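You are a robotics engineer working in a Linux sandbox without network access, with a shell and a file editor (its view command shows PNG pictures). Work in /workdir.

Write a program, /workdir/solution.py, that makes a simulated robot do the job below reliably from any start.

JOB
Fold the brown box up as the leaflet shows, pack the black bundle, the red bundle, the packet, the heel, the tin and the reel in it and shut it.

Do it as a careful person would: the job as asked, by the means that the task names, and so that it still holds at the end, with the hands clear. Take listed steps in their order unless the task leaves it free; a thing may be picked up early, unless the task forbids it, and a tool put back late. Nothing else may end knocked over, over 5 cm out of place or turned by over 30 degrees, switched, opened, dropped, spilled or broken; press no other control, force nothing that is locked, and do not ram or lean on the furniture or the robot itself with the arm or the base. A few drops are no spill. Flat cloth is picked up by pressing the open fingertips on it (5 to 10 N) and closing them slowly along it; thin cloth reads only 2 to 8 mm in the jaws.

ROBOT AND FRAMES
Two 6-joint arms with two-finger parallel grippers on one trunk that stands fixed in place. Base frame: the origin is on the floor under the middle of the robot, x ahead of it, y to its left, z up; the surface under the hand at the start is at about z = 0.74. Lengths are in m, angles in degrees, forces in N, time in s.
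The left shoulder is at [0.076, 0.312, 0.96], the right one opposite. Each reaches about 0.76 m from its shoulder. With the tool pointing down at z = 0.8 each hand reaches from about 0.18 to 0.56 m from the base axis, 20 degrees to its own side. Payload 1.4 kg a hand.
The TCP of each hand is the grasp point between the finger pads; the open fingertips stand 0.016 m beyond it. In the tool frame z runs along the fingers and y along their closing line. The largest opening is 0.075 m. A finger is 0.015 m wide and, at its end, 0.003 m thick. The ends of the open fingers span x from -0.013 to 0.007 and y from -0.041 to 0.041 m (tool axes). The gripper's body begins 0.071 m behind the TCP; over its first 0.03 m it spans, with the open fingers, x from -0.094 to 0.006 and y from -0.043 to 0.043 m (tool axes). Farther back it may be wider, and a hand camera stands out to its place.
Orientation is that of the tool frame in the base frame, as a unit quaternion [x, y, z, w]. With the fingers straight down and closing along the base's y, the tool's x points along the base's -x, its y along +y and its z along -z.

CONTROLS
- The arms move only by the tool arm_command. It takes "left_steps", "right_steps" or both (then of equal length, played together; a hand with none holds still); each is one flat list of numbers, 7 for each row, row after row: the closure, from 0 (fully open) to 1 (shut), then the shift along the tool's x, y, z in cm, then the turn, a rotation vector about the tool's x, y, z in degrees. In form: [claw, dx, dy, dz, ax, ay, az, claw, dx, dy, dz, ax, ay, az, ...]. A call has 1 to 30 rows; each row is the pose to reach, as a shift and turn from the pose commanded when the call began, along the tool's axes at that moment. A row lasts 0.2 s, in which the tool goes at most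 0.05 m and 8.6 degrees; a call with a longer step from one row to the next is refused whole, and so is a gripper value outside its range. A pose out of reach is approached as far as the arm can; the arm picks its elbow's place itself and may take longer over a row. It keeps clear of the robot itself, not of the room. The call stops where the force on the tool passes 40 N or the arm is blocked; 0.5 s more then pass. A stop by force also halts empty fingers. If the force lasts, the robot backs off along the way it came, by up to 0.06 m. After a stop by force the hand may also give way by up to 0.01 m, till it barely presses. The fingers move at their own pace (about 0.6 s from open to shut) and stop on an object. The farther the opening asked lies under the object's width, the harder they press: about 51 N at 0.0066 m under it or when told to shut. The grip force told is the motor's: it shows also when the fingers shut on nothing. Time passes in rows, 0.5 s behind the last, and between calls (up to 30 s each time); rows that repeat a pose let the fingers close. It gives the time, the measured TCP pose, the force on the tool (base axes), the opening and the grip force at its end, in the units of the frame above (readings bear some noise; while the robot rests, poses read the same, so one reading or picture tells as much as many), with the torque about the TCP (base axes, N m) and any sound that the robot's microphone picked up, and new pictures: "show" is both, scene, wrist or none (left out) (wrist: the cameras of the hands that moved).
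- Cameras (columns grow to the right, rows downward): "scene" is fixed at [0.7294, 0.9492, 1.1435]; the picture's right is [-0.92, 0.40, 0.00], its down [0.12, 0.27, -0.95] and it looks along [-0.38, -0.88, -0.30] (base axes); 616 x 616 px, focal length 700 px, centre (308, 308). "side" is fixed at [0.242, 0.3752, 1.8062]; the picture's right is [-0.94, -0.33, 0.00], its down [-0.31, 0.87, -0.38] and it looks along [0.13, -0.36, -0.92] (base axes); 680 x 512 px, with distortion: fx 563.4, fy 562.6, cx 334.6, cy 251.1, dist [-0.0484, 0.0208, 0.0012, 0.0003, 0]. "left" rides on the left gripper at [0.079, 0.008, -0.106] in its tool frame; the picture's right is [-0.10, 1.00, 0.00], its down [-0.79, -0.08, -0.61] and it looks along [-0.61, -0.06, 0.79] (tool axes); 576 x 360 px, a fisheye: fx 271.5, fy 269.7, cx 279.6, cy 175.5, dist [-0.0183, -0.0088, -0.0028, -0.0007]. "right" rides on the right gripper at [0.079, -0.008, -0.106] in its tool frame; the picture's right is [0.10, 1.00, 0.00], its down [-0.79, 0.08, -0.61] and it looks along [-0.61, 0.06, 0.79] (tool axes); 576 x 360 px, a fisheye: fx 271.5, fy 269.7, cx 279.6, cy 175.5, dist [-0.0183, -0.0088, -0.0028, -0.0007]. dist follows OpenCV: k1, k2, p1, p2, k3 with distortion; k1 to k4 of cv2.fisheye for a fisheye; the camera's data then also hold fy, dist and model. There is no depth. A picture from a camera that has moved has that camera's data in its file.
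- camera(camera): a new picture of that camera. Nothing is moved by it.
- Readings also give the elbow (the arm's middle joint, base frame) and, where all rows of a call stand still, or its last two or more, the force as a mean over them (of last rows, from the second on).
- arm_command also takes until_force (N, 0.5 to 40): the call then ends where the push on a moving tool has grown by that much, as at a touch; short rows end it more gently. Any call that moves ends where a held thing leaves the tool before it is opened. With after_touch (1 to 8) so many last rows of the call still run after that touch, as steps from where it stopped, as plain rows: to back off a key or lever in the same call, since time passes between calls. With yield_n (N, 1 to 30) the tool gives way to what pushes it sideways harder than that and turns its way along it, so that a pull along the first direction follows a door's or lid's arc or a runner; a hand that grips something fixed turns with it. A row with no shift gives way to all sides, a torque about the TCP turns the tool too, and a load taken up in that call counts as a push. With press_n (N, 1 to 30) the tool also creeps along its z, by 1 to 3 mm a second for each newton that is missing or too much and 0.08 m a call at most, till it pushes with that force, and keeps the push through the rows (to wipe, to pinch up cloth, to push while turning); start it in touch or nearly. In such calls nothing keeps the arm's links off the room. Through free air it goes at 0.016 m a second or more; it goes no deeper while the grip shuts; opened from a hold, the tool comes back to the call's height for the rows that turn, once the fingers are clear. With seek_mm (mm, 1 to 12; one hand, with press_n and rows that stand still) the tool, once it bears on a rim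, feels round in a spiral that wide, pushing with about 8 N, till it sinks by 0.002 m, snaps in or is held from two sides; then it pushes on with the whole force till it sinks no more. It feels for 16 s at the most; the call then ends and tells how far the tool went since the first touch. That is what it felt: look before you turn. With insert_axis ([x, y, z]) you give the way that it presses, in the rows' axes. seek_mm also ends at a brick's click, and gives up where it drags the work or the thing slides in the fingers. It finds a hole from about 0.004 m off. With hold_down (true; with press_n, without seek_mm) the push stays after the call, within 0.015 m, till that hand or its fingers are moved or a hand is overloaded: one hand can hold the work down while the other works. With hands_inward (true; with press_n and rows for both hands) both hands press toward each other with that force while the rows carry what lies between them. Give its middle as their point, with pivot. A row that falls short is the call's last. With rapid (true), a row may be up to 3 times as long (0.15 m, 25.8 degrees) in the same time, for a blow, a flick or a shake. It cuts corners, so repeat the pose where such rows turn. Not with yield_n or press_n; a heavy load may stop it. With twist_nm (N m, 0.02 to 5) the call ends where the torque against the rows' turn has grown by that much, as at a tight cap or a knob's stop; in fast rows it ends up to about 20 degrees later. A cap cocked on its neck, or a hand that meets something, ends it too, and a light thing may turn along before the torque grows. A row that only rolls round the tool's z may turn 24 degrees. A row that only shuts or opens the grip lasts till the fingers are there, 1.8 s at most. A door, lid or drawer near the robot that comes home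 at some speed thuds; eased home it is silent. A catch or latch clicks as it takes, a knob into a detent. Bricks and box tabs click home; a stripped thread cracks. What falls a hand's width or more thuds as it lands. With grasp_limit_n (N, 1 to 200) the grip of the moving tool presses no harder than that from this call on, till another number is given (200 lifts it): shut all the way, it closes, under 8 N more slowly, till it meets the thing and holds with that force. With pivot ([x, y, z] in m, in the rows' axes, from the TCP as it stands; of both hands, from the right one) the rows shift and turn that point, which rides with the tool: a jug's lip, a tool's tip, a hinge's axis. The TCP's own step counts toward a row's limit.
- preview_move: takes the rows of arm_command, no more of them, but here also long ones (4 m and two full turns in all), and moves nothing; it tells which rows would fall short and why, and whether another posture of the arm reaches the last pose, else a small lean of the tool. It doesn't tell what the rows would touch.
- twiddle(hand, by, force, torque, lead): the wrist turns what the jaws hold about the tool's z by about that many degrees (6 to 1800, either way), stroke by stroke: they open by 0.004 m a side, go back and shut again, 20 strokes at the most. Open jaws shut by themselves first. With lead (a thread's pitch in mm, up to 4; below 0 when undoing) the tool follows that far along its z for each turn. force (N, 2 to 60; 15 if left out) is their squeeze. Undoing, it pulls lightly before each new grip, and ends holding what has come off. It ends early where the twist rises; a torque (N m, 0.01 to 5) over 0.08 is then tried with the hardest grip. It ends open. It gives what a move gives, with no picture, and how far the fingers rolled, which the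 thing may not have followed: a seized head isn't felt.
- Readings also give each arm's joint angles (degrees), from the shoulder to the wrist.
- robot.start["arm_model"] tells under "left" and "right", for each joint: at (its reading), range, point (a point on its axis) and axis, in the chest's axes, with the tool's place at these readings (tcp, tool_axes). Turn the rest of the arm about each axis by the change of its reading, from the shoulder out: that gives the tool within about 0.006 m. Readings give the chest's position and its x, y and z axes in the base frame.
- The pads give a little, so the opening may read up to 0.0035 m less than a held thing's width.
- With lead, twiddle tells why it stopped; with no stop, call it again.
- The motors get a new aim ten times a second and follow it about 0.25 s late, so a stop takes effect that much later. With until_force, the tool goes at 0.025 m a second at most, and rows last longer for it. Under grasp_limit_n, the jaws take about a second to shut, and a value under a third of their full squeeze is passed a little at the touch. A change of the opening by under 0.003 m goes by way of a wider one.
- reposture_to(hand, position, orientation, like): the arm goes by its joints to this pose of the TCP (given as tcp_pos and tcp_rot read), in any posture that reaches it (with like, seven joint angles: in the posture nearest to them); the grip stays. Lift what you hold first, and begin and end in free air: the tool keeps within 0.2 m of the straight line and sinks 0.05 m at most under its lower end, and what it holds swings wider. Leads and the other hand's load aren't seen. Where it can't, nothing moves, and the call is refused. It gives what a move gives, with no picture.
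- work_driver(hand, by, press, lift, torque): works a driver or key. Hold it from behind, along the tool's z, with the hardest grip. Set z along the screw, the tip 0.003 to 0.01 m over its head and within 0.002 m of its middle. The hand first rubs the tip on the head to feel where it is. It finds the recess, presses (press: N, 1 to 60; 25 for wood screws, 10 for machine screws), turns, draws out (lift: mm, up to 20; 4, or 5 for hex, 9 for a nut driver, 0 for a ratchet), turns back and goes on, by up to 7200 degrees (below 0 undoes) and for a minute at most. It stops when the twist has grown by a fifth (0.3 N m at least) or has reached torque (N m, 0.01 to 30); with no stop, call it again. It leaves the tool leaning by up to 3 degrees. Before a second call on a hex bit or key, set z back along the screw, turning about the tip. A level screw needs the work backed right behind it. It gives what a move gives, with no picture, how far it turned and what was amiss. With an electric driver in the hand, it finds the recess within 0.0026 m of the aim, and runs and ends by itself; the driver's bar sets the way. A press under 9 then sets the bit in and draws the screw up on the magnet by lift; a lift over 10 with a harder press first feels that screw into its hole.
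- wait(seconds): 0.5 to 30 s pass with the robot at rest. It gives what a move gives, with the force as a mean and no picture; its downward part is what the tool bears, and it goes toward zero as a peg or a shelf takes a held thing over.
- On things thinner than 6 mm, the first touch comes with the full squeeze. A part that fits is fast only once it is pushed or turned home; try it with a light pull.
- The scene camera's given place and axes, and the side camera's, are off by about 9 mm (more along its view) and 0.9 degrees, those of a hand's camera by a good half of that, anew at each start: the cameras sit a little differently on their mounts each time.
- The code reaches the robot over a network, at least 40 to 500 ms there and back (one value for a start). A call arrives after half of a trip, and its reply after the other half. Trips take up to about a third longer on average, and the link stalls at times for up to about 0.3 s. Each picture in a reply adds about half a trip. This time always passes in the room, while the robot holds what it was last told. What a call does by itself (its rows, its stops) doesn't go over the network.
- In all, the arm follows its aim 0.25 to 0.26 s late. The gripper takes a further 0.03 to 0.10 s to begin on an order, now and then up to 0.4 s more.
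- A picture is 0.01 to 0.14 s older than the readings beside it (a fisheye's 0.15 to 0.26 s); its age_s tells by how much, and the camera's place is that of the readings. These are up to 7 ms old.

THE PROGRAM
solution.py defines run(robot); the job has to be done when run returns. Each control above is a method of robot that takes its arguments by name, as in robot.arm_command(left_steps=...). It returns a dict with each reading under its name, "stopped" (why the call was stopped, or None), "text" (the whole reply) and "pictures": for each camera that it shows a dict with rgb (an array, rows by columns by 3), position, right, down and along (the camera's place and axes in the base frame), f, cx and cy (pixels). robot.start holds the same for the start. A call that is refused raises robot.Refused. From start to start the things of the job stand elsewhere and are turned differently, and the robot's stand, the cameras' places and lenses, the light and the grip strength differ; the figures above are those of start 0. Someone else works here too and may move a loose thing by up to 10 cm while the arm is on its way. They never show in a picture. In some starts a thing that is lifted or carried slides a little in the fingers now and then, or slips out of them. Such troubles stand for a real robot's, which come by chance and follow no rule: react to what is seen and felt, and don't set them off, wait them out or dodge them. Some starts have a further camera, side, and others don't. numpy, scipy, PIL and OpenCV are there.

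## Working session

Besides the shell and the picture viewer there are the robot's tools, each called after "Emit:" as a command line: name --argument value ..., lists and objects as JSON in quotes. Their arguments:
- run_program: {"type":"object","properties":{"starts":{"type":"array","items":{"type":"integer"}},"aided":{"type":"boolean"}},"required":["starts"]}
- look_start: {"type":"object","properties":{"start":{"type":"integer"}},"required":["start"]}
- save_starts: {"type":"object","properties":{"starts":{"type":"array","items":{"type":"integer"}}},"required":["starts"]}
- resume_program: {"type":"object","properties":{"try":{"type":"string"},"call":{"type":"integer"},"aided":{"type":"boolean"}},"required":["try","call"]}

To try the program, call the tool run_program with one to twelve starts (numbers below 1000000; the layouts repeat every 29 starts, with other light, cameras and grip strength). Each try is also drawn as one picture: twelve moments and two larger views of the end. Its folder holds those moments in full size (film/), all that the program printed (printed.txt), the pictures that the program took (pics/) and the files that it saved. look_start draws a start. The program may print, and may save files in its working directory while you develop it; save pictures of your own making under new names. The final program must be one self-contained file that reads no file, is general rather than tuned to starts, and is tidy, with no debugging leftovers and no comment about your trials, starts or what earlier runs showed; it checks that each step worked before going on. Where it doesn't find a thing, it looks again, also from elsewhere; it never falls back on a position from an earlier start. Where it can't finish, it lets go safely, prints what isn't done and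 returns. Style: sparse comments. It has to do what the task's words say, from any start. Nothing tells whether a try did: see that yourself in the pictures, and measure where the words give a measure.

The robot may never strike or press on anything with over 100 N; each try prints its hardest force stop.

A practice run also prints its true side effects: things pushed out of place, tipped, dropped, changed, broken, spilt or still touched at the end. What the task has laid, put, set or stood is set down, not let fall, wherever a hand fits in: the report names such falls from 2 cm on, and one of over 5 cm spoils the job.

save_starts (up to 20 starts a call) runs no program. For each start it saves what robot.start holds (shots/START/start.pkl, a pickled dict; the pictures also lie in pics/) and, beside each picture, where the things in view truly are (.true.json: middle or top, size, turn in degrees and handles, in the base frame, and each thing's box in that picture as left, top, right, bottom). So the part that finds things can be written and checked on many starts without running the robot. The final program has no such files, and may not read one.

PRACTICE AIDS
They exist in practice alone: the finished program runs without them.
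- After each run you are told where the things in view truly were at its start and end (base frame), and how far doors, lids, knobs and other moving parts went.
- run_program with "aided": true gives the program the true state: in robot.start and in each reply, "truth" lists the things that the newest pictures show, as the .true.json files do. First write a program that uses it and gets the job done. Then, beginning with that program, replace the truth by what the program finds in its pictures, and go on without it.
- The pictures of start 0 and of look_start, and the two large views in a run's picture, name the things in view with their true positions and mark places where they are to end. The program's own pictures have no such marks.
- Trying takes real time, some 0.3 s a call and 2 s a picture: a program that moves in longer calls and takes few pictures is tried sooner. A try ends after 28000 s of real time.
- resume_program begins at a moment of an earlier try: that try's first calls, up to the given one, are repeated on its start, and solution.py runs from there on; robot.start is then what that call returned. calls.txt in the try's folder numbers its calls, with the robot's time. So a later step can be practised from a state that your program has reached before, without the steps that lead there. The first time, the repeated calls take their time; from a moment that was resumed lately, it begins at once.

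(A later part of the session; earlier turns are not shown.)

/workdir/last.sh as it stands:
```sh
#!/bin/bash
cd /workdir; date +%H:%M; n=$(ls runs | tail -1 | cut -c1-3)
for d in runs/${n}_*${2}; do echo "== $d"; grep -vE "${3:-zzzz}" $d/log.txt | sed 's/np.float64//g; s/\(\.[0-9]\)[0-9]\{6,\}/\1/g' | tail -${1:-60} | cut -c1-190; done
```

Emit:
run_program --starts '[11,2,23,0,7,14]' --aided true

```text
start 11: the program ran to its end; ended at 1124 s after 586 calls; force stops 0; side effects: none; picture: runs/084_start11/film.png
truly, at the start (base frame, m): brown box middle [0.445, -0.01, 0.741], turned -90.0 degrees; black bundle middle [0.456, 0.185, 0.75], turned -95.0 degrees; brown box inside top [0.446, -0.01, 0.743], turned -90.0 degrees; red bundle middle [0.347, -0.236, 0.75], turned -147.0 degrees; packet middle [0.728, 0.161, 0.751], turned -18.0 degrees; heel middle [0.566, -0.228, 0.751], turned -13.0 degrees; tin middle [0.74, -0.229, 0.75], turned 52.0 degrees; reel middle [0.549, 0.257, 0.755], turned -16.0 degrees; yellow duster middle [0.423, -0.627, 0.74]; brown box right front ear middle [0.339, -0.14, 0.741], turned to -0.0 degrees (shut 90.0, open 0.0); brown box left front ear middle [0.34, 0.122, 0.741], turned to -0.0 degrees (shut 90.0, open 0.0)
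truly, at the end (base frame, m): brown box middle [0.358, -0.015, 0.741], turned -91.0 degrees; black bundle middle [0.447, 0.23, 0.75], turned -166.0 degrees; brown box inside top [0.36, -0.015, 0.743], turned -91.0 degrees; red bundle middle [0.343, -0.285, 0.75], turned -90.0 degrees; packet middle [0.51, 0.187, 0.751], turned -21.0 degrees; heel middle [0.501, -0.239, 0.751], turned -14.0 degrees; tin middle [0.514, -0.296, 0.75], turned 54.0 degrees; reel middle [0.519, 0.26, 0.755], turned -17.0 degrees; brown box right lid wing middle [0.501, -0.121, 0.845], turned to 81.8 degrees (shut 90.0, open 0.0); brown box right side middle [0.357, -0.122, 0.766], turned to 88.7 degrees (shut 90.0, open 0.0); brown box left lid wing middle [0.504, 0.087, 0.845], turned to 86.1 degrees (shut 90.0, open 0.0); brown box left side middle [0.36, 0.092, 0.766], turned to 88.8 degrees (shut 90.0, open 0.0); brown box right front ear middle [0.282, -0.091, 0.767], turned to 89.6 degrees (shut 90.0, open 0.0); brown box left front ear middle [0.283, 0.064, 0.767], turned to 89.6 degrees (shut 90.0, open 0.0); brown box right back ear middle [0.43, -0.095, 0.767], turned to 97.6 degrees (shut 90.0, open 0.0); brown box left back ear middle [0.432, 0.064, 0.767], turned to 95.9 degrees (shut 90.0, open 0.0)
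truly, parts that move: brown box right front ear turns from 90 (shut) to 0 (open) degrees: -0 at the start, -3.6 to 147.1 on the way, 89.6 at the end; brown box left front ear turns from 90 (shut) to 0 (open) degrees: -0 at the start, -20.7 to 145.1 on the way, 89.6 at the end; brown box right side turns from 90 (shut) to 0 (open) degrees: 0 at the start, 0 to 136.1 on the way, 88.7 at the end; brown box left side turns from 90 (shut) to 0 (open) degrees: 0 at the start, 0 to 143.5 on the way, 88.8 at the end; brown box wall top turns from 90 (shut) to 0 (open) degrees: -0 at the start, -0 to 98.2 on the way, 79.4 at the end; brown box inner wall turns from 90 (shut) to 0 (open) degrees: -0 at the start, -0 to 110.2 on the way, 99.6 at the end; brown box front wall turns from 90 (shut) to 0 (open) degrees: -0 at the start, -0 to 90.6 on the way, 89.5 at the end; brown box right back ear turns from 90 (shut) to 0 (open) degrees: 0 at the start, -3.6 to 166.2 on the way, 97.6 at the end
OOPS Failed('the left wing is not in') ['stages:2092', 'fold:1916', 'ensure:1869']
calls 586 pics 171 real 960 cpu 114 start 03:34:14

start 2: the program ran to its end; ended at 664 s after 301 calls; force stops 1, the hardest at 40 N; side effects: none; picture: runs/084_start2/film.png
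truly, at the start (base frame, m): brown box middle [0.409, 0.034, 0.741], turned -59.0 degrees; black bundle middle [0.325, 0.266, 0.75], turned -65.0 degrees; brown box inside top [0.41, 0.035, 0.743], turned -59.0 degrees; red bundle middle [0.308, -0.223, 0.75], turned -178.0 degrees; packet middle [0.697, 0.256, 0.751], turned -81.0 degrees; heel middle [0.626, -0.196, 0.751], turned 1.0 degrees; tin middle [0.503, -0.239, 0.75], turned -160.0 degrees; reel middle [0.445, 0.285, 0.755], turned 174.0 degrees; brown box left back ear middle [0.431, 0.2, 0.741], turned to 0.0 degrees (shut 90.0, open 0.0); brown box left side middle [0.342, 0.147, 0.741], turned to 0.0 degrees (shut 90.0, open 0.0); brown box left lid wing middle [0.524, 0.243, 0.741], turned to 0.0 degrees (shut 90.0, open 0.0); brown box left front ear middle [0.252, 0.094, 0.741], turned to -0.0 degrees (shut 90.0, open 0.0); brown box back wall middle [0.498, 0.087, 0.741], turned to -0.0 degrees (shut 90.0, open 0.0); yellow duster middle [0.373, -0.576, 0.74]; brown box lid middle [0.583, 0.137, 0.741], turned to 0.0 degrees (shut 90.0, open 0.0); brown box front wall middle [0.32, -0.018, 0.741], turned to -0.0 degrees (shut 90.0, open 0.0)
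truly, at the end (base frame, m): brown box middle [0.375, 0.0, 0.742], turned -86.0 degrees; black bundle middle [0.324, 0.283, 0.75], turned -91.0 degrees; brown box inside top [0.376, 0.0, 0.743], turned -86.0 degrees; red bundle middle [0.31, -0.243, 0.75], turned -180.0 degrees; packet middle [0.514, 0.246, 0.751], turned -84.0 degrees; heel middle [0.409, -0.243, 0.751], turned -89.0 degrees; tin middle [0.503, -0.239, 0.75], turned -160.0 degrees; reel middle [0.479, 0.31, 0.755], turned 121.0 degrees; brown box left side middle [0.366, 0.123, 0.759], turned to 45.3 degrees (shut 90.0, open 0.0); brown box left front ear middle [0.261, 0.116, 0.759], turned to -0.0 degrees (shut 90.0, open 0.0); brown box right front ear middle [0.28, -0.139, 0.742], turned to 0.2 degrees (shut 90.0, open 0.0); brown box right side middle [0.384, -0.131, 0.742], turned to 1.1 degrees (shut 90.0, open 0.0); brown box left back ear middle [0.469, 0.131, 0.759], turned to 0.5 degrees (shut 90.0, open 0.0); brown box right back ear middle [0.487, -0.123, 0.743], turned to 1.1 degrees (shut 90.0, open 0.0); brown box left lid wing middle [0.571, 0.136, 0.742], turned to 0.0 degrees (shut 90.0, open 0.0); brown box front wall middle [0.271, -0.008, 0.742], turned to -0.1 degrees (shut 90.0, open 0.0)
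truly, parts that move: brown box left back ear turns from 90 (shut) to 0 (open) degrees: 0 at the start, -0.3 to 2.3 on the way, 0.5 at the end; brown box left side turns from 90 (shut) to 0 (open) degrees: 0 at the start, 0 to 83.2 on the way, 45.3 at the end; brown box left lid wing turns from 90 (shut) to 0 (open) degrees: 0 at the start, 0 to 0 on the way, 0 at the end; brown box left front ear turns from 90 (shut) to 0 (open) degrees: -0 at the start, -0 to -0 on the way, -0 at the end; brown box back wall turns from 90 (shut) to 0 (open) degrees: -0 at the start, -0.1 to 1 on the way, -0.1 at the end; brown box lid turns from 90 (shut) to 0 (open) degrees: 0 at the start, 0 to 0.1 on the way, 0.1 at the end; brown box front wall turns from 90 (shut) to 0 (open) degrees: -0 at the start, -0.1 to -0 on the way, -0.1 at the end; brown box right front ear turns from 90 (shut) to 0 (open) degrees: -0 at the start, -0 to 0.2 on the way, 0.2 at the end
OOPS Failed('the left side is not up') ['stages:2092', 'fold:1912', 'fold_side:1891', 'ensure:1869']
calls 301 pics 98 real 487 cpu 68 start 03:34:13

start 23: the program ran to its end; ended at 314 s after 174 calls; force stops 0; side effects: none; picture: runs/084_start23/film.png
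truly, at the start (base frame, m): brown box middle [0.429, -0.105, 0.741], turned -91.0 degrees; black bundle middle [0.298, 0.128, 0.75], turned 73.0 degrees; brown box inside top [0.431, -0.105, 0.743], turned -91.0 degrees; red bundle middle [0.415, -0.344, 0.75], turned -152.0 degrees; packet middle [0.61, 0.076, 0.751], turned -44.0 degrees; heel middle [0.277, -0.389, 0.751], turned -169.0 degrees; tin middle [0.661, -0.352, 0.75], turned 41.0 degrees; reel middle [0.472, 0.095, 0.755], turned 97.0 degrees; brown box right front ear middle [0.322, -0.233, 0.741], turned to -0.0 degrees (shut 90.0, open 0.0); brown box right side middle [0.427, -0.236, 0.741], turned to 0.0 degrees (shut 90.0, open 0.0); brown box right back ear middle [0.53, -0.238, 0.741], turned to 0.0 degrees (shut 90.0, open 0.0); brown box front wall middle [0.326, -0.103, 0.741], turned to -0.0 degrees (shut 90.0, open 0.0); brown box wall top middle [0.298, -0.102, 0.741], turned to -0.0 degrees (shut 90.0, open 0.0); brown box inner wall middle [0.27, -0.101, 0.741], turned to -0.0 degrees (shut 90.0, open 0.0); brown box back wall middle [0.533, -0.107, 0.741], turned to -0.0 degrees (shut 90.0, open 0.0); brown box right lid wing middle [0.632, -0.23, 0.741], turned to 0.0 degrees (shut 90.0, open 0.0)
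truly, at the end (base frame, m): brown box middle [0.348, -0.034, 0.742], turned -91.0 degrees; black bundle middle [0.297, 0.185, 0.75], turned 20.0 degrees; brown box inside top [0.349, -0.034, 0.743], turned -91.0 degrees; red bundle middle [0.415, -0.344, 0.75], turned -152.0 degrees; packet middle [0.486, 0.15, 0.751], turned -76.0 degrees; heel middle [0.277, -0.389, 0.751], turned -169.0 degrees; tin middle [0.661, -0.352, 0.75], turned 41.0 degrees; reel middle [0.445, 0.16, 0.755], turned 64.0 degrees; brown box left back ear middle [0.453, 0.095, 0.742], turned to 0.0 degrees (shut 90.0, open 0.0); brown box left lid wing middle [0.555, 0.083, 0.742], turned to 0.0 degrees (shut 90.0, open 0.0); brown box left side middle [0.35, 0.097, 0.742], turned to -0.0 degrees (shut 90.0, open 0.0); brown box back wall middle [0.451, -0.036, 0.742], turned to 0.0 degrees (shut 90.0, open 0.0); brown box lid middle [0.55, -0.038, 0.742], turned to -0.0 degrees (shut 90.0, open 0.0); brown box left front ear middle [0.245, 0.099, 0.742], turned to 0.0 degrees (shut 90.0, open 0.0); brown box lid flap middle [0.644, -0.04, 0.741], turned to 0.0 degrees (shut 90.0, open 0.0); brown box right side middle [0.345, -0.165, 0.742], turned to -0.0 degrees (shut 90.0, open 0.0)
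truly, parts that move: brown box right front ear turns from 90 (shut) to 0 (open) degrees: -0 at the start, -0 to -0 on the way, 0 at the end; brown box right side turns from 90 (shut) to 0 (open) degrees: 0 at the start, 0 to 0 on the way, -0 at the end; brown box right back ear turns from 90 (shut) to 0 (open) degrees: 0 at the start, 0 to 0 on the way, 0 at the end; brown box front wall turns from 90 (shut) to 0 (open) degrees: -0 at the start, -0 to -0 on the way, -0 at the end; brown box wall top turns from 90 (shut) to 0 (open) degrees: -0 at the start, -0 to -0 on the way, 0 at the end; brown box inner wall turns from 90 (shut) to 0 (open) degrees: -0 at the start, -0 to -0 on the way, -0 at the end; brown box back wall turns from 90 (shut) to 0 (open) degrees: -0 at the start, -0 to 0.1 on the way, 0 at the end; brown box right lid wing turns from 90 (shut) to 0 (open) degrees: 0 at the start, 0 to 0 on the way, 0 at the end
OOPS Failed('the packet could not be moved') ['stages:2091', 'prepare:1737', 'clear_away:1726', 'bring:1647']
calls 174 pics 67 real 283 cpu 42 start 03:33:57

start 0: the program ran to its end; ended at 1022 s after 469 calls; force stops 2, the hardest at 40 N; side effects: none; picture: runs/084_start0/film.png
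truly, at the start (base frame, m): brown box middle [0.304, 0.002, 0.741], turned -93.0 degrees; black bundle middle [0.366, 0.256, 0.75], turned 17.0 degrees; brown box inside top [0.306, 0.002, 0.743], turned -93.0 degrees; red bundle middle [0.257, -0.262, 0.75], turned -96.0 degrees; packet middle [0.507, 0.242, 0.751], turned 58.0 degrees; heel middle [0.569, -0.205, 0.751], turned -49.0 degrees; tin middle [0.361, -0.246, 0.75], turned -85.0 degrees; reel middle [0.651, 0.275, 0.755], turned 37.0 degrees; brown box right side middle [0.298, -0.129, 0.741], turned to 0.0 degrees (shut 90.0, open 0.0); brown box right front ear middle [0.193, -0.124, 0.741], turned to -0.0 degrees (shut 90.0, open 0.0); brown box right back ear middle [0.401, -0.134, 0.741], turned to 0.0 degrees (shut 90.0, open 0.0); brown box front wall middle [0.201, 0.007, 0.741], turned to -0.0 degrees (shut 90.0, open 0.0); brown box back wall middle [0.408, -0.003, 0.741], turned to -0.0 degrees (shut 90.0, open 0.0); brown box wall top middle [0.173, 0.008, 0.741], turned to -0.0 degrees (shut 90.0, open 0.0); brown box right lid wing middle [0.504, -0.129, 0.741], turned to 0.0 degrees (shut 90.0, open 0.0); brown box inner wall middle [0.145, 0.009, 0.741], turned to -0.0 degrees (shut 90.0, open 0.0)
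truly, at the end (base frame, m): brown box middle [0.301, -0.078, 0.741], turned -98.0 degrees; black bundle middle [0.307, -0.058, 0.753], turned 81.0 degrees; brown box inside top [0.302, -0.078, 0.743], turned -98.0 degrees; red bundle middle [0.315, -0.262, 0.75], turned -97.0 degrees; packet middle [0.35, 0.063, 0.751], turned -23.0 degrees; heel middle [0.521, -0.214, 0.751], turned -49.0 degrees; tin middle [0.391, -0.241, 0.75], turned -73.0 degrees; reel middle [0.513, 0.301, 0.755], turned 36.0 degrees; brown box right front ear middle [0.215, -0.145, 0.767], turned to 89.6 degrees (shut 90.0, open 0.0); brown box wall top middle [0.225, -0.068, 0.791], turned to 82.1 degrees (shut 90.0, open 0.0); brown box right side middle [0.286, -0.184, 0.766], turned to 88.8 degrees (shut 90.0, open 0.0); brown box inner wall middle [0.229, -0.068, 0.767], turned to 97.0 degrees (shut 90.0, open 0.0); brown box front wall middle [0.222, -0.067, 0.766], turned to 89.5 degrees (shut 90.0, open 0.0); brown box right back ear middle [0.361, -0.166, 0.767], turned to 99.1 degrees (shut 90.0, open 0.0); brown box left front ear middle [0.236, 0.009, 0.765], turned to 89.6 degrees (shut 90.0, open 0.0); brown box back wall middle [0.401, -0.091, 0.753], turned to 27.2 degrees (shut 90.0, open 0.0)
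truly, parts that move: brown box right side turns from 90 (shut) to 0 (open) degrees: 0 at the start, 0 to 136.9 on the way, 88.8 at the end; brown box right front ear turns from 90 (shut) to 0 (open) degrees: -0 at the start, -4.9 to 144.8 on the way, 89.6 at the end; brown box right back ear turns from 90 (shut) to 0 (open) degrees: 0 at the start, -4.9 to 168.5 on the way, 99.1 at the end; brown box front wall turns from 90 (shut) to 0 (open) degrees: -0 at the start, -0 to 90.6 on the way, 89.5 at the end; brown box back wall turns from 90 (shut) to 0 (open) degrees: -0 at the start, -0 to 37.2 on the way, 27.2 at the end; brown box wall top turns from 90 (shut) to 0 (open) degrees: -0 at the start, -0 to 98 on the way, 82.1 at the end; brown box right lid wing turns from 90 (shut) to 0 (open) degrees: 0 at the start, 0 to 111.8 on the way, 79.6 at the end; brown box inner wall turns from 90 (shut) to 0 (open) degrees: -0 at the start, -0 to 109.9 on the way, 97 at the end
OOPS RuntimeError('too many') ['stages:2093', 'fill:1924', 'stand:1881', 'ensure:1864', '_rec2:2084']
calls 469 pics 145 real 875 cpu 104 start 03:33:57

start 7: the program ran to its end; ended at 1101 s after 548 calls; force stops 1, the hardest at 40 N; side effects: none; picture: runs/084_start7/film.png
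truly, at the start (base frame, m): brown box middle [0.41, -0.048, 0.741], turned -116.0 degrees; black bundle middle [0.661, 0.072, 0.75], turned -74.0 degrees; brown box inside top [0.412, -0.049, 0.743], turned -116.0 degrees; red bundle middle [0.295, -0.308, 0.75], turned -157.0 degrees; packet middle [0.394, 0.188, 0.751], turned -21.0 degrees; heel middle [0.389, -0.306, 0.751], turned -108.0 degrees; tin middle [0.665, -0.325, 0.75], turned 37.0 degrees; reel middle [0.206, 0.162, 0.755], turned -60.0 degrees; brown box inner wall middle [0.267, 0.02, 0.741], turned to -0.0 degrees (shut 90.0, open 0.0); brown box right side middle [0.353, -0.167, 0.741], turned to 0.0 degrees (shut 90.0, open 0.0); brown box wall top middle [0.291, 0.008, 0.741], turned to -0.0 degrees (shut 90.0, open 0.0); brown box front wall middle [0.316, -0.004, 0.741], turned to -0.0 degrees (shut 90.0, open 0.0); brown box right back ear middle [0.447, -0.211, 0.741], turned to 0.0 degrees (shut 90.0, open 0.0); brown box right front ear middle [0.259, -0.121, 0.741], turned to -0.0 degrees (shut 90.0, open 0.0); brown box left front ear middle [0.372, 0.115, 0.741], turned to -0.0 degrees (shut 90.0, open 0.0); brown box left side middle [0.467, 0.07, 0.741], turned to 0.0 degrees (shut 90.0, open 0.0)
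truly, at the end (base frame, m): brown box middle [0.35, -0.028, 0.741], turned -114.0 degrees; black bundle middle [0.37, -0.013, 0.753], turned -113.0 degrees; brown box inside top [0.352, -0.028, 0.743], turned -114.0 degrees; red bundle middle [0.295, -0.308, 0.75], turned -157.0 degrees; packet middle [0.374, 0.094, 0.76], turned -24.0 degrees; heel middle [0.389, -0.306, 0.751], turned -108.0 degrees; tin middle [0.512, -0.317, 0.75], turned 37.0 degrees; reel middle [0.408, 0.016, 0.758], turned -86.0 degrees; brown box right front ear middle [0.249, -0.068, 0.767], turned to 89.6 degrees (shut 90.0, open 0.0); brown box wall top middle [0.281, 0.003, 0.791], turned to 80.8 degrees (shut 90.0, open 0.0); brown box right side middle [0.307, -0.126, 0.766], turned to 88.7 degrees (shut 90.0, open 0.0); brown box inner wall middle [0.284, 0.001, 0.768], turned to 98.3 degrees (shut 90.0, open 0.0); brown box front wall middle [0.278, 0.004, 0.766], turned to 89.5 degrees (shut 90.0, open 0.0); brown box right back ear middle [0.386, -0.131, 0.767], turned to 92.4 degrees (shut 90.0, open 0.0); brown box left front ear middle [0.312, 0.074, 0.767], turned to 89.6 degrees (shut 90.0, open 0.0); brown box back wall middle [0.443, -0.069, 0.753], turned to 27.2 degrees (shut 90.0, open 0.0)
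truly, parts that move: brown box inner wall turns from 90 (shut) to 0 (open) degrees: -0 at the start, -0 to 111 on the way, 98.3 at the end; brown box right side turns from 90 (shut) to 0 (open) degrees: 0 at the start, 0 to 137 on the way, 88.7 at the end; brown box wall top turns from 90 (shut) to 0 (open) degrees: -0 at the start, -0 to 98.6 on the way, 80.8 at the end; brown box front wall turns from 90 (shut) to 0 (open) degrees: -0 at the start, -0.1 to 90.7 on the way, 89.5 at the end; brown box right back ear turns from 90 (shut) to 0 (open) degrees: 0 at the start, -5.1 to 165.6 on the way, 92.4 at the end; brown box right front ear turns from 90 (shut) to 0 (open) degrees: -0 at the start, -5.2 to 145.5 on the way, 89.6 at the end; brown box left front ear turns from 90 (shut) to 0 (open) degrees: -0 at the start, -25.6 to 148.9 on the way, 89.6 at the end; brown box left side turns from 90 (shut) to 0 (open) degrees: 0 at the start, 0 to 145.3 on the way, 88.8 at the end
OOPS RuntimeError('too many') ['stages:2093', 'fill:1924', 'stand:1881', 'ensure:1864', '_rec2:2084']
calls 548 pics 173 real 980 cpu 120 start 03:33:57

start 14: the program ran to its end; ended at 889 s after 385 calls; force stops 3, the hardest at 40 N; side effects: fb box back is still touched; picture: runs/084_start14/film.png
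truly, at the start (base frame, m): brown box middle [0.372, -0.05, 0.741], turned -87.0 degrees; black bundle middle [0.31, 0.175, 0.75], turned 49.0 degrees; brown box inside top [0.373, -0.049, 0.743], turned -87.0 degrees; red bundle middle [0.593, -0.351, 0.75], turned 178.0 degrees; packet middle [0.531, 0.132, 0.751], turned 16.0 degrees; heel middle [0.513, -0.257, 0.751], turned 14.0 degrees; tin middle [0.375, -0.325, 0.75], turned 39.0 degrees; reel middle [0.673, 0.118, 0.755], turned 134.0 degrees; yellow duster middle [0.323, -0.677, 0.74]; brown box right front ear middle [0.275, -0.187, 0.741], turned to -0.0 degrees (shut 90.0, open 0.0); brown box right side middle [0.38, -0.18, 0.741], turned to 0.0 degrees (shut 90.0, open 0.0); brown box left front ear middle [0.259, 0.075, 0.741], turned to -0.0 degrees (shut 90.0, open 0.0); brown box left side middle [0.364, 0.081, 0.741], turned to 0.0 degrees (shut 90.0, open 0.0); grey heel lift middle [0.592, 0.63, 0.744], turned -94.0 degrees
truly, at the end (base frame, m): brown box middle [0.367, -0.03, 0.741], turned -90.0 degrees; black bundle middle [0.303, 0.189, 0.75], turned 21.0 degrees; brown box inside top [0.369, -0.03, 0.743], turned -90.0 degrees; red bundle middle [0.523, -0.343, 0.75], turned 179.0 degrees; packet middle [0.463, 0.212, 0.751], turned 0.0 degrees; heel middle [0.513, -0.257, 0.751], turned 14.0 degrees; tin middle [0.375, -0.325, 0.75], turned 39.0 degrees; reel middle [0.483, 0.164, 0.755], turned 135.0 degrees; brown box back wall middle [0.471, -0.03, 0.741], turned to 0.0 degrees (shut 90.0, open 0.0); brown box right front ear middle [0.273, -0.119, 0.769], turned to 49.2 degrees (shut 90.0, open 0.0); brown box left back ear middle [0.47, 0.086, 0.764], turned to -9.0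 degrees (shut 90.0, open 0.0); brown box lid middle [0.57, -0.03, 0.741], turned to 0.0 degrees (shut 90.0, open 0.0); brown box left side middle [0.367, 0.081, 0.766], turned to 77.7 degrees (shut 90.0, open 0.0); brown box left lid wing middle [0.572, 0.091, 0.742], turned to 0.2 degrees (shut 90.0, open 0.0); brown box wall top middle [0.236, -0.031, 0.742], turned to 1.2 degrees (shut 90.0, open 0.0); brown box front wall middle [0.264, -0.031, 0.742], turned to 0.4 degrees (shut 90.0, open 0.0)
truly, parts that move: brown box right front ear turns from 90 (shut) to 0 (open) degrees: -0 at the start, -5 to 94 on the way, 49.2 at the end; brown box right side turns from 90 (shut) to 0 (open) degrees: 0 at the start, 0 to 136.9 on the way, 81.9 at the end; brown box left front ear turns from 90 (shut) to 0 (open) degrees: -0 at the start, -22 to -0 on the way, -9 at the end; brown box left side turns from 90 (shut) to 0 (open) degrees: 0 at the start, 0 to 144 on the way, 77.7 at the end; brown box front wall turns from 90 (shut) to 0 (open) degrees: -0 at the start, -3.3 to 0.4 on the way, 0.4 at the end; brown box wall top turns from 90 (shut) to 0 (open) degrees: -0 at the start, -0 to 2.9 on the way, 1.2 at the end; brown box right back ear turns from 90 (shut) to 0 (open) degrees: 0 at the start, -4.9 to 166.5 on the way, 98.5 at the end; brown box inner wall turns from 90 (shut) to 0 (open) degrees: -0 at the start, -0 to 0.3 on the way, 0.3 at the end
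OOPS RuntimeError('too many') ['stages:2092', 'fold:1913', 'fold_ears:1899', 'ensure:1864', '_rec2:2084']
calls 385 pics 120 real 677 cpu 79 start 03:33:56
```

```bash
cd /workdir && ./last.sh 75 start11 'roll aim'
```

```text
03:50
== runs/084_start11
#291 look pinch_ear l n43 s0.98 box err [-1, 1, 0] 1 
#298 pinch_ear left g42.1/0.1 (367,-18) y-2 t0 
#303 look side_up lr n69 s0.93 box err [-1, -2, 0] 0 Lside=19(-1)
#310 push_over left left side g0.2/0.1 (367,-18) y-2 t0 Lside=86 Lbear=-8 Lfear=-8
#316 look ensure lr n187 s0.99 box err [0, -2, 0] 1 Lside=86(+3) Lfear=-8(-2) Lbear=-8(-2)
#321 look side_up lr n130 s0.90 box err [-1, 1, 0] 0 Lfear=-8(-6)
#323 look pinch_ear r n46 s0.98 box err [0, -3, 0] 1 Lfear=-8(-6)
#325 look pinch_ear r n47 s0.98 box err [1, -3, 0] 1 Lfear=-8(-6)
#332 pinch_ear right g0.1/42.4 (367,-19) y-2 t0 Lside=84 Lbear=-8 Lfear=-8
#337 look side_up lr n75 s0.95 box err [-2, -1, 0] 1 Lfear=-8(-6) Rside=19(-0)
#343 push_over right right side g0.1/0.0 (367,-19) y-2 t0 Rside=80 Lside=84 Lbear=-8 Lfear=-8
#349 look ensure lr n187 s0.98 box err [0, -2, 0] 1 Rside=80(+1) Rfear=-1(-1) Rbear=-1(-1)
#355 look ear_in lr n100 s0.85 box err [-3, -2, 0] 0 Rfear=-1(-5)
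#360 push_over right right front ear g0.0/0.0 (367,-20) y-2 t0 Rfear=80 Lbear=-8 Rside=74
#364 look ear_in lr n69 s0.86 box err [-4, -1, 0] 1 Rside=74(+0)
#370 push_over right right back ear g0.0/0.0 (367,-20) y-2 t0 Rbear=102 Lbear=-8 Rside=73 Lside=84
#376 look ensure lr n188 s0.98 box err [-1, -1, 0] 1 Rside=73(-1) Rfear=79(+1) Rbear=99(-1)
#382 look ear_in lr n111 s0.90 box err [-1, -2, 0] 1 
#387 push_over left left front ear g0.0/0.1 (368,-19) y-2 t0 Lfear=84 Rbear=99 Lside=78
#391 look ear_in lr n70 s0.88 box err [-2, -2, 0] 0 Lside=78(+1)
#397 push_over left left back ear g0.0/0.1 (368,-18) y-2 t0 Lbear=98 Rbear=98 Lside=77 Rside=73
#403 look ensure lr n176 s0.98 box err [0, -2, 0] 1 Lside=77(+1) Lfear=78(+1) Lbear=97(-1)
#406 look take_wall lr n144 s0.98 box err [-1, -4, 0] 1 
#408 take_wall right g75.0/1.9 (370,-14) y-1 t0 Rside=84 Rbear=98 Rfear=78 Lbear=97
#418 raise_front left g0.0/1.9 (366,-19) y-2 t0 inner=3 Rside=85 top=4 Rbear=98 front=75 Rfear=88 Lfear=86
#421 look front_up lr n59 s0.91 box err [-1, -3, 0] 0 Lfear=86(-6) Rfear=88(-10)
#437 roll_front left g8.8/2.0 (369,-19) y-3 t0 inner=109 front=90 top=70 Rside=90 Rbear=98 Lfear=90 Rfear=90 Lside=89
   SOUND 440 heard: click, click
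#441 latch_front left g15.4/2.0 (369,-19) y-3 t0 inner=98 front=90 top=81 Rside=90 Rbear=98 Lfear=90 Rfear=90 Lside=89
#450 look ensure lr n180 s1.00 box err [-2, -1, 0] 0 top=81(+9)
#453 look take_front lr n156 s0.97 box err [-1, 0, 0] 0 top=81(+10) Lfear=90(-4) Rfear=90(-4)
#456 look take_front lr n120 s0.96 box err [1, 0, 0] 0 top=81(+10) Lfear=90(-5) Rfear=90(-5)
#456 take_front left g8.9/74.8 (364,-19) y-4 t0 Lbear=96
#460 look take_edge lr n70 s0.85 box err [1, -2, -1] -0 top=81(+10) Lfear=90(-5) Rfear=90(-5)
#461 take_edge right right wing g8.9/2.0 (344,-46) y-35 t29 Rwing=27
#463 back_up right g8.8/2.0 (359,-35) y-21 t0 Rwing=27 lid=4
#465 carry right right wing g8.8/2.0 (361,-9) y3 t0 Rwing=90 lid=30
#475 look ensure lr n156 s0.99 box err [-3, -2, 0] 0 Rwing=79(+1)
#478 look take_front lr n134 s0.94 box err [-2, -1, 0] 0 top=80(+10) Lfear=90(-5) Rfear=90(-5)
#481 look take_front lr n117 s0.95 box err [1, 0, 0] 0 top=80(+10) Lfear=90(-5) Rfear=90(-5)
#481 take_front left g8.9/75.1 (355,-10) y-1 t0 Lbear=96 back=35
#485 look take_edge lr n63 s0.89 box err [-1, -2, 0] 1 top=80(+10) Lfear=90(-5)
#486 take_edge right right wing g8.8/2.2 (351,-13) y-15 t1 Rwing=104 lid=21
#487 carry right right wing g8.8/2.2 (364,-11) y3 t0 Rwing=90 lid=27
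#497 look ensure lr n154 s0.98 box err [-3, -2, 0] 1 Rwing=82(+1)
#500 look take_front lr n145 s0.97 box err [-1, -2, 0] 1 top=80(+10) Lfear=90(-4) Rfear=90(-5)
#503 look take_front lr n126 s0.96 box err [0, -2, 0] 0 top=80(+10) Rfear=90(-5)
#503 take_front right g74.6/8.9 (353,-13) y-2 t0 Rbear=98 back=34
#507 look take_edge lr n85 s0.89 box err [-1, -2, 0] -0 front=90(+7) top=80(+9) Rfear=90(-5)
#508 take_edge left left wing g2.3/8.8 (349,-10) y12 t1 Lwing=27 lid=20
#510 carry left left wing g1.8/8.8 (360,-12) y-6 t1 Lwing=89 lid=27
#520 look ensure lr n166 s0.99 box err [-2, 0, 0] -0 Lwing=80(-29)
#523 look take_front lr n157 s0.96 box err [-1, -2, 0] 0 top=80(+11) Rfear=90(-5)
#526 look take_front lr n134 s0.96 box err [1, 0, 0] 0 top=80(+10) Rfear=90(-5)
#526 take_front right g74.9/8.6 (352,-11) y-1 t0 Rbear=98 back=35
#530 look take_edge lr n89 s0.94 box err [-1, 0, 0] 0 top=80(+11) Lwing=80(-8) Rfear=90(-5)
#531 take_edge left left wing g2.2/8.6 (351,-12) y11 t0 Lwing=99 lid=22
#532 carry left left wing g2.2/8.5 (361,-15) y-6 t0 Lwing=90 lid=30
#542 look ensure lr n166 s0.98 box err [-2, -1, 0] 0 Lwing=82(-33)
#545 look take_front lr n153 s0.95 box err [-1, -2, 0] 0 top=80(+11) Rfear=90(-5)
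#548 look take_front lr n130 s0.95 box err [0, -2, 0] 1 top=80(+11) Rfear=90(-5)
#548 take_front right g75.1/8.8 (351,-13) y0 t0 Rbear=98 back=34
#552 look take_edge lr n88 s0.93 box err [0, 1, 0] -1 top=80(+11) Lwing=82(-12) Rfear=90(-5)
#553 take_edge left left wing g2.3/8.8 (349,-12) y12 t0 Lwing=99 lid=21
#554 carry left left wing g2.3/8.7 (361,-14) y-6 t0 Lwing=90 lid=29
#564 look ensure lr n169 s0.99 box err [-2, 0, 0] 0 Lwing=84(-35)
#567 look take_front lr n156 s0.96 box err [-1, -2, 0] 1 top=80(+11) Rfear=90(-4)
#570 look take_front lr n130 s0.96 box err [1, -2, 0] -0 top=80(+11) Rfear=90(-4)
#570 take_front right g75.3/8.7 (349,-13) y1 t0 Rbear=98 back=34
#574 look take_edge lr n87 s0.92 box err [-2, 0, 0] -1 top=80(+10) Lwing=84(-14) Rfear=90(-4)
#575 take_edge left left wing g2.0/8.7 (350,-11) y11 t0 Lwing=99 lid=21
#576 carry left left wing g2.0/8.6 (361,-15) y-6 t0 Lwing=90 lid=30
#586 look ensure lr n168 s0.99 box err [-3, 0, 0] 0 Lwing=86(-37)
OOPS Failed('the left wing is not in') ['stages:2092', 'fold:1916', 'ensure:1869']
calls 586 pics 171 real 960 cpu 114 start 03:34:14
```

```bash
cd /workdir && ./last.sh 34 start0 'roll aim|take_front|look (pinch|ear)'; ./last.sh 34 start7 'roll aim|take_front|look (pinch|ear)'
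```

```text
03:51
== runs/084_start0
#333 look ensure lr n147 s0.97 box err [-4, -1, 0] -0 Rwing=80(+0)
#343 look take_edge lr n84 s0.84 box err [-2, 1, 0] -1 
#344 take_edge left left wing g2.1/8.8 (349,10) y13 t1 Lwing=28 lid=21
#346 carry left left wing g2.1/8.8 (355,8) y-5 t0 Lwing=90 lid=28
#356 look ensure lr n151 s0.96 box err [-4, 1, 0] -0 Lwing=80(-29)
#366 look take_edge lr n87 s0.89 box err [-1, 1, 0] -0 inner=99(+6) Lwing=80(-8) Rfear=90(-5)
#367 take_edge left left wing g1.9/9.0 (347,10) y13 t0 Lwing=100 lid=21
#368 carry left left wing g1.9/8.7 (357,7) y-4 t0 Lwing=90 lid=28
#378 look ensure lr n161 s0.97 box err [-3, 1, 0] -0 Lwing=83(-33)
#388 look take_edge lr n88 s0.89 box err [-1, 2, 0] -2 inner=98(+8) Lwing=82(-12) Rfear=90(-5)
#389 take_edge left left wing g2.2/8.7 (346,10) y13 t1 Lwing=99 lid=21
#390 carry left left wing g2.2/8.7 (357,7) y-4 t0 Lwing=90 lid=27
#400 look ensure lr n149 s0.96 box err [-3, 1, 0] 0 Lwing=85(+2)
#410 look take_edge lr n102 s0.89 box err [-4, 1, 0] -0 top=82(-7) inner=98(+4) Rfear=90(-6)
#411 take_edge left flap g1.9/9.0 (316,16) y37 t2 flap=26 lid=25 Lwing=85
#412 carry left flap g1.9/9.0 (348,10) y15 t0 flap=72 lid=21 Lwing=85
   STOP 416 ['right'] arm can: row 13 (row 13: the arm would meet the robot's body; short by 0.009 m and 2.0 degrees)
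  RECOVER 416 right hand out of reach, approached as far as the arm can: row 13 (row 13: the arm would m ['ensure', 'flap_in', 'shift_box', 'go', 'move', 'play']
   STOP 420 ['right'] arm can: row 1 (row 1: the arm would meet the robot's body; short by 0.009 m and 1.0 degrees)
#423 look ensure lr n143 s0.97 box err [-2, -1, 0] -0 lid=21(+0) flap=66(+1) Lfear=90(-5) Rfear=90(-5)
== saved h at call 423 t None
#431 pick left packet g39.7/74.9 (341,-12) y-23 t0 
#432 look slot r n74 s0.91 box err [-2, -1, 0] -0 Lfear=90(-5) Lwing=85(+4)
  packed packet in_box True seen [-20.  71.   0.] true (array([ 29., 146.,  11.]), 0)
#443 pick left black bundle g32.5/74.9 (301,-78) y-8 t0 
#444 look slot r n79 s0.98 box err [-3, 0, 0] -0 Rfear=90(-5)
  packed black bundle in_box True seen [ 8. 19. -0.] true (array([ 3., 21., 13.]), 0)
   STOP 450 ['right'] arm can: row 9 (row 9: the arm would meet the robot's body; short by 0.013 m and 1.0 degrees)
#460 look ensure lr n148 s0.94 box err [-4, 0, 0] 0 Rfear=90(-4)
   STOP 461 ['right'] arm can: row 9 (row 9: the arm would meet the robot's body; short by 0.008 m and 1.0 degrees)
#468 look ensure lr n148 s0.95 box err [-5, -1, 0] 0 
   STOP 469 ['right'] arm can: row 9 (row 9: the arm would meet the robot's body; short by 0.008 m and 1.0 degrees)
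OOPS RuntimeError('too many') ['stages:2093', 'fill:1924', 'stand:1881', 'ensure:1864', '_rec2:2084']
calls 469 pics 145 real 875 cpu 104 start 03:33:57
03:51
== runs/084_start7
#421 look ensure lr n162 s0.99 box err [-3, 2, 0] -1 Lfear=90(-4) Lwing=85(-37) Rfear=90(-5)
#431 look take_edge lr n87 s0.92 box err [-2, 2, 0] -2 top=81(+5) Lwing=85(-15) Rfear=90(-6)
#432 take_edge left left wing g2.1/8.7 (353,-6) y13 t1 Lwing=98 lid=22
#433 carry left left wing g1.9/8.7 (362,-8) y-4 t0 Lwing=90 lid=27
#443 look ensure lr n148 s0.99 box err [-3, 2, 0] -0 Lwing=87(+3) Rfear=90(-4)
#453 look take_edge lr n107 s0.92 box err [-4, 3, 0] -1 Rfear=90(-9)
#454 take_edge left flap g2.1/8.6 (319,-4) y38 t2 flap=26 lid=26 Lwing=87
#455 carry left flap g2.1/8.6 (351,-7) y15 t0 flap=72 lid=21 Lwing=87
   STOP 459 ['right'] arm can: row 13 (row 13: the arm would meet the robot's body; short by 0.03 m and 6.0 degrees)
  RECOVER 459 right hand out of reach, approached as far as the arm can: row 13 (row 13: the arm would m ['ensure', 'flap_in', 'shift_box', 'go', 'move', 'play']
   STOP 463 ['right'] arm can: row 1 (row 1: the arm would meet the robot's body; short by 0.007 m and 0.0 degrees)
#466 look ensure lr n144 s0.99 box err [-2, -1, 0] -1 lid=21(-0) flap=66(+1) Rfear=90(-6)
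== saved h at call 466 t None
#472 pick left packet g39.6/74.7 (351,-27) y-25 t0 
#473 look slot r n76 s0.99 box err [-1, 0, 0] -1 
   OFF 474 left 37 mm 2.4 deg [38.9 43.2 84.2 52.4 89.3 10.5] [ 0.9  2.9 14.1]
   OFF 475 left 36 mm 2.4 deg [38.9 43.2 84.3 52.4 89.3 10.7] [ 1.5  3.  16.2]
  packed packet in_box True seen [-13.  73.   0.] true (array([-42., 135.,  20.]), 90)
#489 pick left black bundle g31.1/74.7 (370,-77) y-17 t0 
#490 look slot r n75 s0.91 box err [-2, 1, 0] -1 Lwing=87(+6?) Rfear=90(-5)
  packed black bundle in_box True seen [15. 23.  0.] true (array([12., 22., 13.]), 0)
   STOP 502 ['right'] arm can: row 13 (row 13: the arm would meet the robot's body; short by 0.017 m and 3.0 degrees)
  RECOVER 502 right hand out of reach, approached as far as the arm can: row 13 (row 13: the arm would m ['ensure', 'slide', 'shift_box', 'go', 'move', 'play']
   STOP 508 ['right'] arm can: row 1 (row 1: the arm would meet the robot's body; short by 0.009 m and 1.0 degrees)
#512 look ensure lr n141 s0.95 box err [-3, -1, 0] -0 Lfear=90(-4) Rfear=90(-6)
#516 pick left reel g60.8/74.7 (350,-28) y-24 t0 
#532 pick left reel g32.2/74.7 (350,-28) y-24 t0 
#533 look slot r n75 s0.99 box err [-2, 0, 0] -0 Lfear=90(-4) Lwing=86(+5)
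  packed reel in_box True seen [38. 64.  0.] true (array([35., 64., 18.]), 0)
   STOP 540 ['right'] arm can: row 13 (row 13: the arm would meet the robot's body; short by 0.018 m and 2.0 degrees)
#547 look ensure lr n139 s0.95 box err [-2, 0, 0] -1 Lfear=90(-5) Rfear=90(-6)
   STOP 548 ['right'] arm can: row 13 (row 13: the arm would meet the robot's body; short by 0.005 m and 1.0 degrees)
OOPS RuntimeError('too many') ['stages:2093', 'fill:1924', 'stand:1881', 'ensure:1864', '_rec2:2084']
calls 548 pics 173 real 980 cpu 120 start 03:33:57
```

```bash
cd /workdir && ./last.sh 32 start2 'look pinch'; ./last.sh 26 start23; ./last.sh 26 start14 'look pinch'
```

```text
03:51
== runs/084_start2
   OFF 237 right 71 mm 14.2 deg [ 30.   25.5 114.8   2.9  64.8  34.9] [ 0.9  0.5 -0.9]
   OFF 238 right 19 mm 14.3 deg [ -6.6  -6.9 106.1  69.5  51.  -75.5] [-0.8  0.5 -0.5]
   OFF 239 right 19 mm 14.3 deg [ -6.6  -6.9 106.1  69.5  51.  -75.5] [ 0.4  0.5 -0.8]
#241 look ensure lr n148 s0.88 box err [0, 3, 0] -1 Lside=39(+20) Lfear=-0(-7) Lbear=0(-11)
#244 look take_wall lr n128 s0.96 box err [-1, 1, 0] -0 Lfear=-0(-4)
   OFF 246 left 25 mm 4.5 deg [26.3 37.5 99.8 31.3 84.3 35. ] [-2.3  0.   1.1]
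#246 take_wall left g1.7/74.8 (373,-29) y2 t0 Lside=82
#253 look ensure lr n160 s0.86 box err [-3, 3, 0] -0 Lside=46(+35) Lfear=-0(-9) Lbear=0(-11)
   OFF 254 right 90 mm 15.8 deg [ 28.   28.4 111.4   5.6  65.2  33. ] [1.  0.4 0.2]
   OFF 255 right 92 mm 16.3 deg [ 28.   28.4 111.4   4.9  65.3  33. ] [-0.3 -0.3  0.8]
   OFF 256 right 97 mm 16.0 deg [ 28.7  32.7 111.8   0.3  65.8  32.6] [ 0.5 -1.3  0.6]
   OFF 257 right 97 mm 16.1 deg [ 28.7  32.7 111.8   0.1  65.8  32.6] [-0.1 -0.6  1.2]
#260 look side_up lr n110 s0.81 box err [0, -2, 0] 1 Lside=46(+33) Lbear=0(-15)
#269 push_over left left side g0.1/0.2 (373,19) y3 t0 Lside=46
   OFF 272 right 71 mm 14.7 deg [ 25.9  22.3 111.7  -5.8  57.5  39. ] [-1.   0.4 -1.1]
   OFF 273 right 70 mm 14.4 deg [ 25.9  22.3 111.7  -5.3  57.4  39. ] [ 0.1  0.9 -1.3]
   OFF 274 right 18 mm 14.3 deg [ -6.4  -6.8 106.1  68.9  52.7 -74.8] [-0.3  0.7 -0.3]
   OFF 275 right 17 mm 14.3 deg [ -6.4  -6.8 106.1  69.   52.7 -74.9] [-0.8  1.2 -1.6]
#277 look ensure lr n167 s0.89 box err [0, 1, 0] -0 Lside=46(+18) Lfear=-0(-7) Lbear=0(-10)
   OFF 278 right 89 mm 15.7 deg [ 27.6  28.4 111.5   5.7  65.2  32.7] [0.4 0.5 0.8]
   OFF 279 right 91 mm 16.3 deg [ 27.6  28.4 111.5   5.   65.2  32.8] [ 0.7 -0.6  1.2]
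   OFF 280 right 92 mm 15.5 deg [ 28.1  33.2 111.6   0.9  65.4  32.1] [-0.5 -0.7  0.6]
   OFF 281 right 94 mm 15.9 deg [ 28.1  33.2 111.6   0.3  65.5  32.1] [0.2 0.8 0.8]
#284 look side_up lr n120 s0.90 box err [-1, -2, 0] 0 
#292 push_over left left side g0.0/0.0 (375,0) y4 t0 Lside=45
   OFF 296 right 69 mm 14.4 deg [ 25.5  23.5 111.   -5.5  57.1  38.4] [-0.9  0.4 -1. ]
   OFF 297 right 68 mm 14.1 deg [ 25.5  23.5 110.9  -4.9  57.1  38.4] [ 0.1  0.  -0.8]
   OFF 298 right 18 mm 14.6 deg [ -6.4  -7.1 106.   68.5  52.7 -74.5] [0.9 0.6 0. ]
   OFF 299 right 18 mm 14.6 deg [ -6.4  -7.1 106.   68.5  52.7 -74.5] [ 0.5 -0.6 -0.1]
#301 look ensure lr n178 s0.91 box err [1, 5, 0] 0 Lside=45(+5) Lfear=-0(-0) Lbear=0(-5)
OOPS Failed('the left side is not up') ['stages:2092', 'fold:1912', 'fold_side:1891', 'ensure:1869']
calls 301 pics 98 real 487 cpu 68 start 03:34:13
03:51
== runs/084_start23
#74 look calibrate lr n157 s0.98 box err [0, 0, 0] -0 
#80 pick left black bundle g32.3/74.9 (429,-105) y-1 t0 
#90 pick left reel g32.5/74.9 (429,-105) y-1 t0 
#97 look prepare lr n159 s0.98 box err [-1, 0, 0] -0 
#101 look slide_blank lr n71 s0.97 box err [-2, 0, 0] -0 
#109 look slide_blank lr n60 s0.98 box err [-3, 0, 0] -0 
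#117 look slide_blank lr n62 s1.00 box err [0, -1, 0] -0 
#117 slide_blank  g0.0/0.2 (348,-34) y-1 t0 
#128 look prepare lr n181 s0.98 box err [-2, 0, 0] -0 
#139 drag left packet g0.0/74.6 (348,-34) y-1 t0 
#144 pick left packet g68.7/74.6 (348,-34) y-1 t0 
#149 pick left packet g68.7/74.6 (348,-34) y-1 t0 
#154 pick left packet g68.7/74.6 (348,-34) y-1 t0 
#159 pick left packet g68.7/74.6 (348,-34) y-1 t0 
#164 pick left packet g68.7/74.6 (348,-34) y-1 t0 
#169 pick left packet g68.7/74.6 (348,-34) y-1 t0 
#174 pick left packet g68.7/74.6 (348,-34) y-1 t0 
OOPS Failed('the packet could not be moved') ['stages:2091', 'prepare:1737', 'clear_away:1726', 'bring:1647']
calls 174 pics 67 real 283 cpu 42 start 03:33:57
03:51
== runs/084_start14
  RECOVER 280 stopped in row 4 (right hand): the force on the tool passed its limit at 40 N (the reading ['act', 'side_up', 'push_over', 'go', 'move', 'play']
#290 look ensure lr n182 s0.98 box err [0, -1, 0] -0 Rside=19(-3)
#295 look side_up lr n127 s0.88 box err [-1, 3, 0] -1 Lside=81(+6) Lfear=-9(-6) Lbear=-9(-5)
   STOP 298 ['right'] stopped in row 4 (right hand): the force on the tool passed its limit at 40 N (the readings are from after the
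#299 !! push_over stopped in row 4 (right hand): the force on the tool passed its limit at 40 N (the readings are from after the stop); the commanded pose is now the measured one (358,-26) y
  RECOVER 299 stopped in row 4 (right hand): the force on the tool passed its limit at 40 N (the reading ['act', 'side_up', 'push_over', 'go', 'move', 'play']
#309 look ensure lr n181 s0.97 box err [0, 0, 0] -1 Rside=20(-3)
#314 look side_up lr n129 s0.90 box err [-4, 5, 0] -1 Lside=78(+10) Lfear=-9(-7) Lbear=-9(-5)
#322 push_over right right side g0.1/0.0 (358,-29) y1 t0 Rside=82 Lside=78 Lfear=-9 Lbear=-9
#328 look ensure lr n187 s0.98 box err [-1, -1, 0] -1 Rside=82(-1) Rfear=-1(-2) Rbear=-1(-1)
#334 look ear_in lr n101 s0.90 box err [-3, 0, 0] -1 Rfear=-1(-6)
#339 push_over right right front ear g0.0/0.0 (379,-39) y7 t0 Rfear=49 Lbear=-9 Lside=78
#343 look ear_in lr n70 s0.89 box err [-6, 1, 0] -0 Rside=82(-0)
#349 push_over right right back ear g0.0/0.0 (379,-39) y7 t0 Rbear=101 Lbear=-9 Rside=75 Lside=78
   OFF 352 left 26 mm 2.8 deg [29.  44.6 84.6 27.9 80.5 34.5] [ 0.5 -0.5 -0.6]
#355 look ensure lr n186 s0.98 box err [0, -1, 0] 0 Rside=75(-2) Rfear=49(-1) Rbear=99(+0)
#358 look take_wall lr n145 s0.99 box err [-2, -2, 0] 0 Rside=75(-5)
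#360 take_wall right g74.8/2.0 (379,-37) y7 t1 Rside=85 Rbear=99 Rfear=49
#367 look ensure lr n181 s0.98 box err [-1, -1, 0] -1 
   STOP 371 ['right'] arm can: row 11 (row 11: the arm would meet the robot's body; short by 0.01 m and 2.0 degrees)
  RECOVER 371 right hand out of reach, approached as far as the arm can: row 11 (row 11: the arm would m ['ears_in', 'ear_in', 'travel', 'go', 'move', 'play']
#381 look ensure lr n180 s0.98 box err [0, -1, 0] 0 Rfear=49(-1) Rbear=98(-0)
   STOP 385 ['right'] arm can: row 10 (row 10: the arm would meet the robot's body; short by 0.008 m and 2.0 degrees)
  RECOVER 385 right hand out of reach, approached as far as the arm can: row 10 (row 10: the arm would m ['ears_in', 'ear_in', 'travel', 'go', 'move', 'play']
OOPS RuntimeError('too many') ['stages:2092', 'fold:1913', 'fold_ears:1899', 'ensure:1864', '_rec2:2084']
calls 385 pics 120 real 677 cpu 79 start 03:33:56
```

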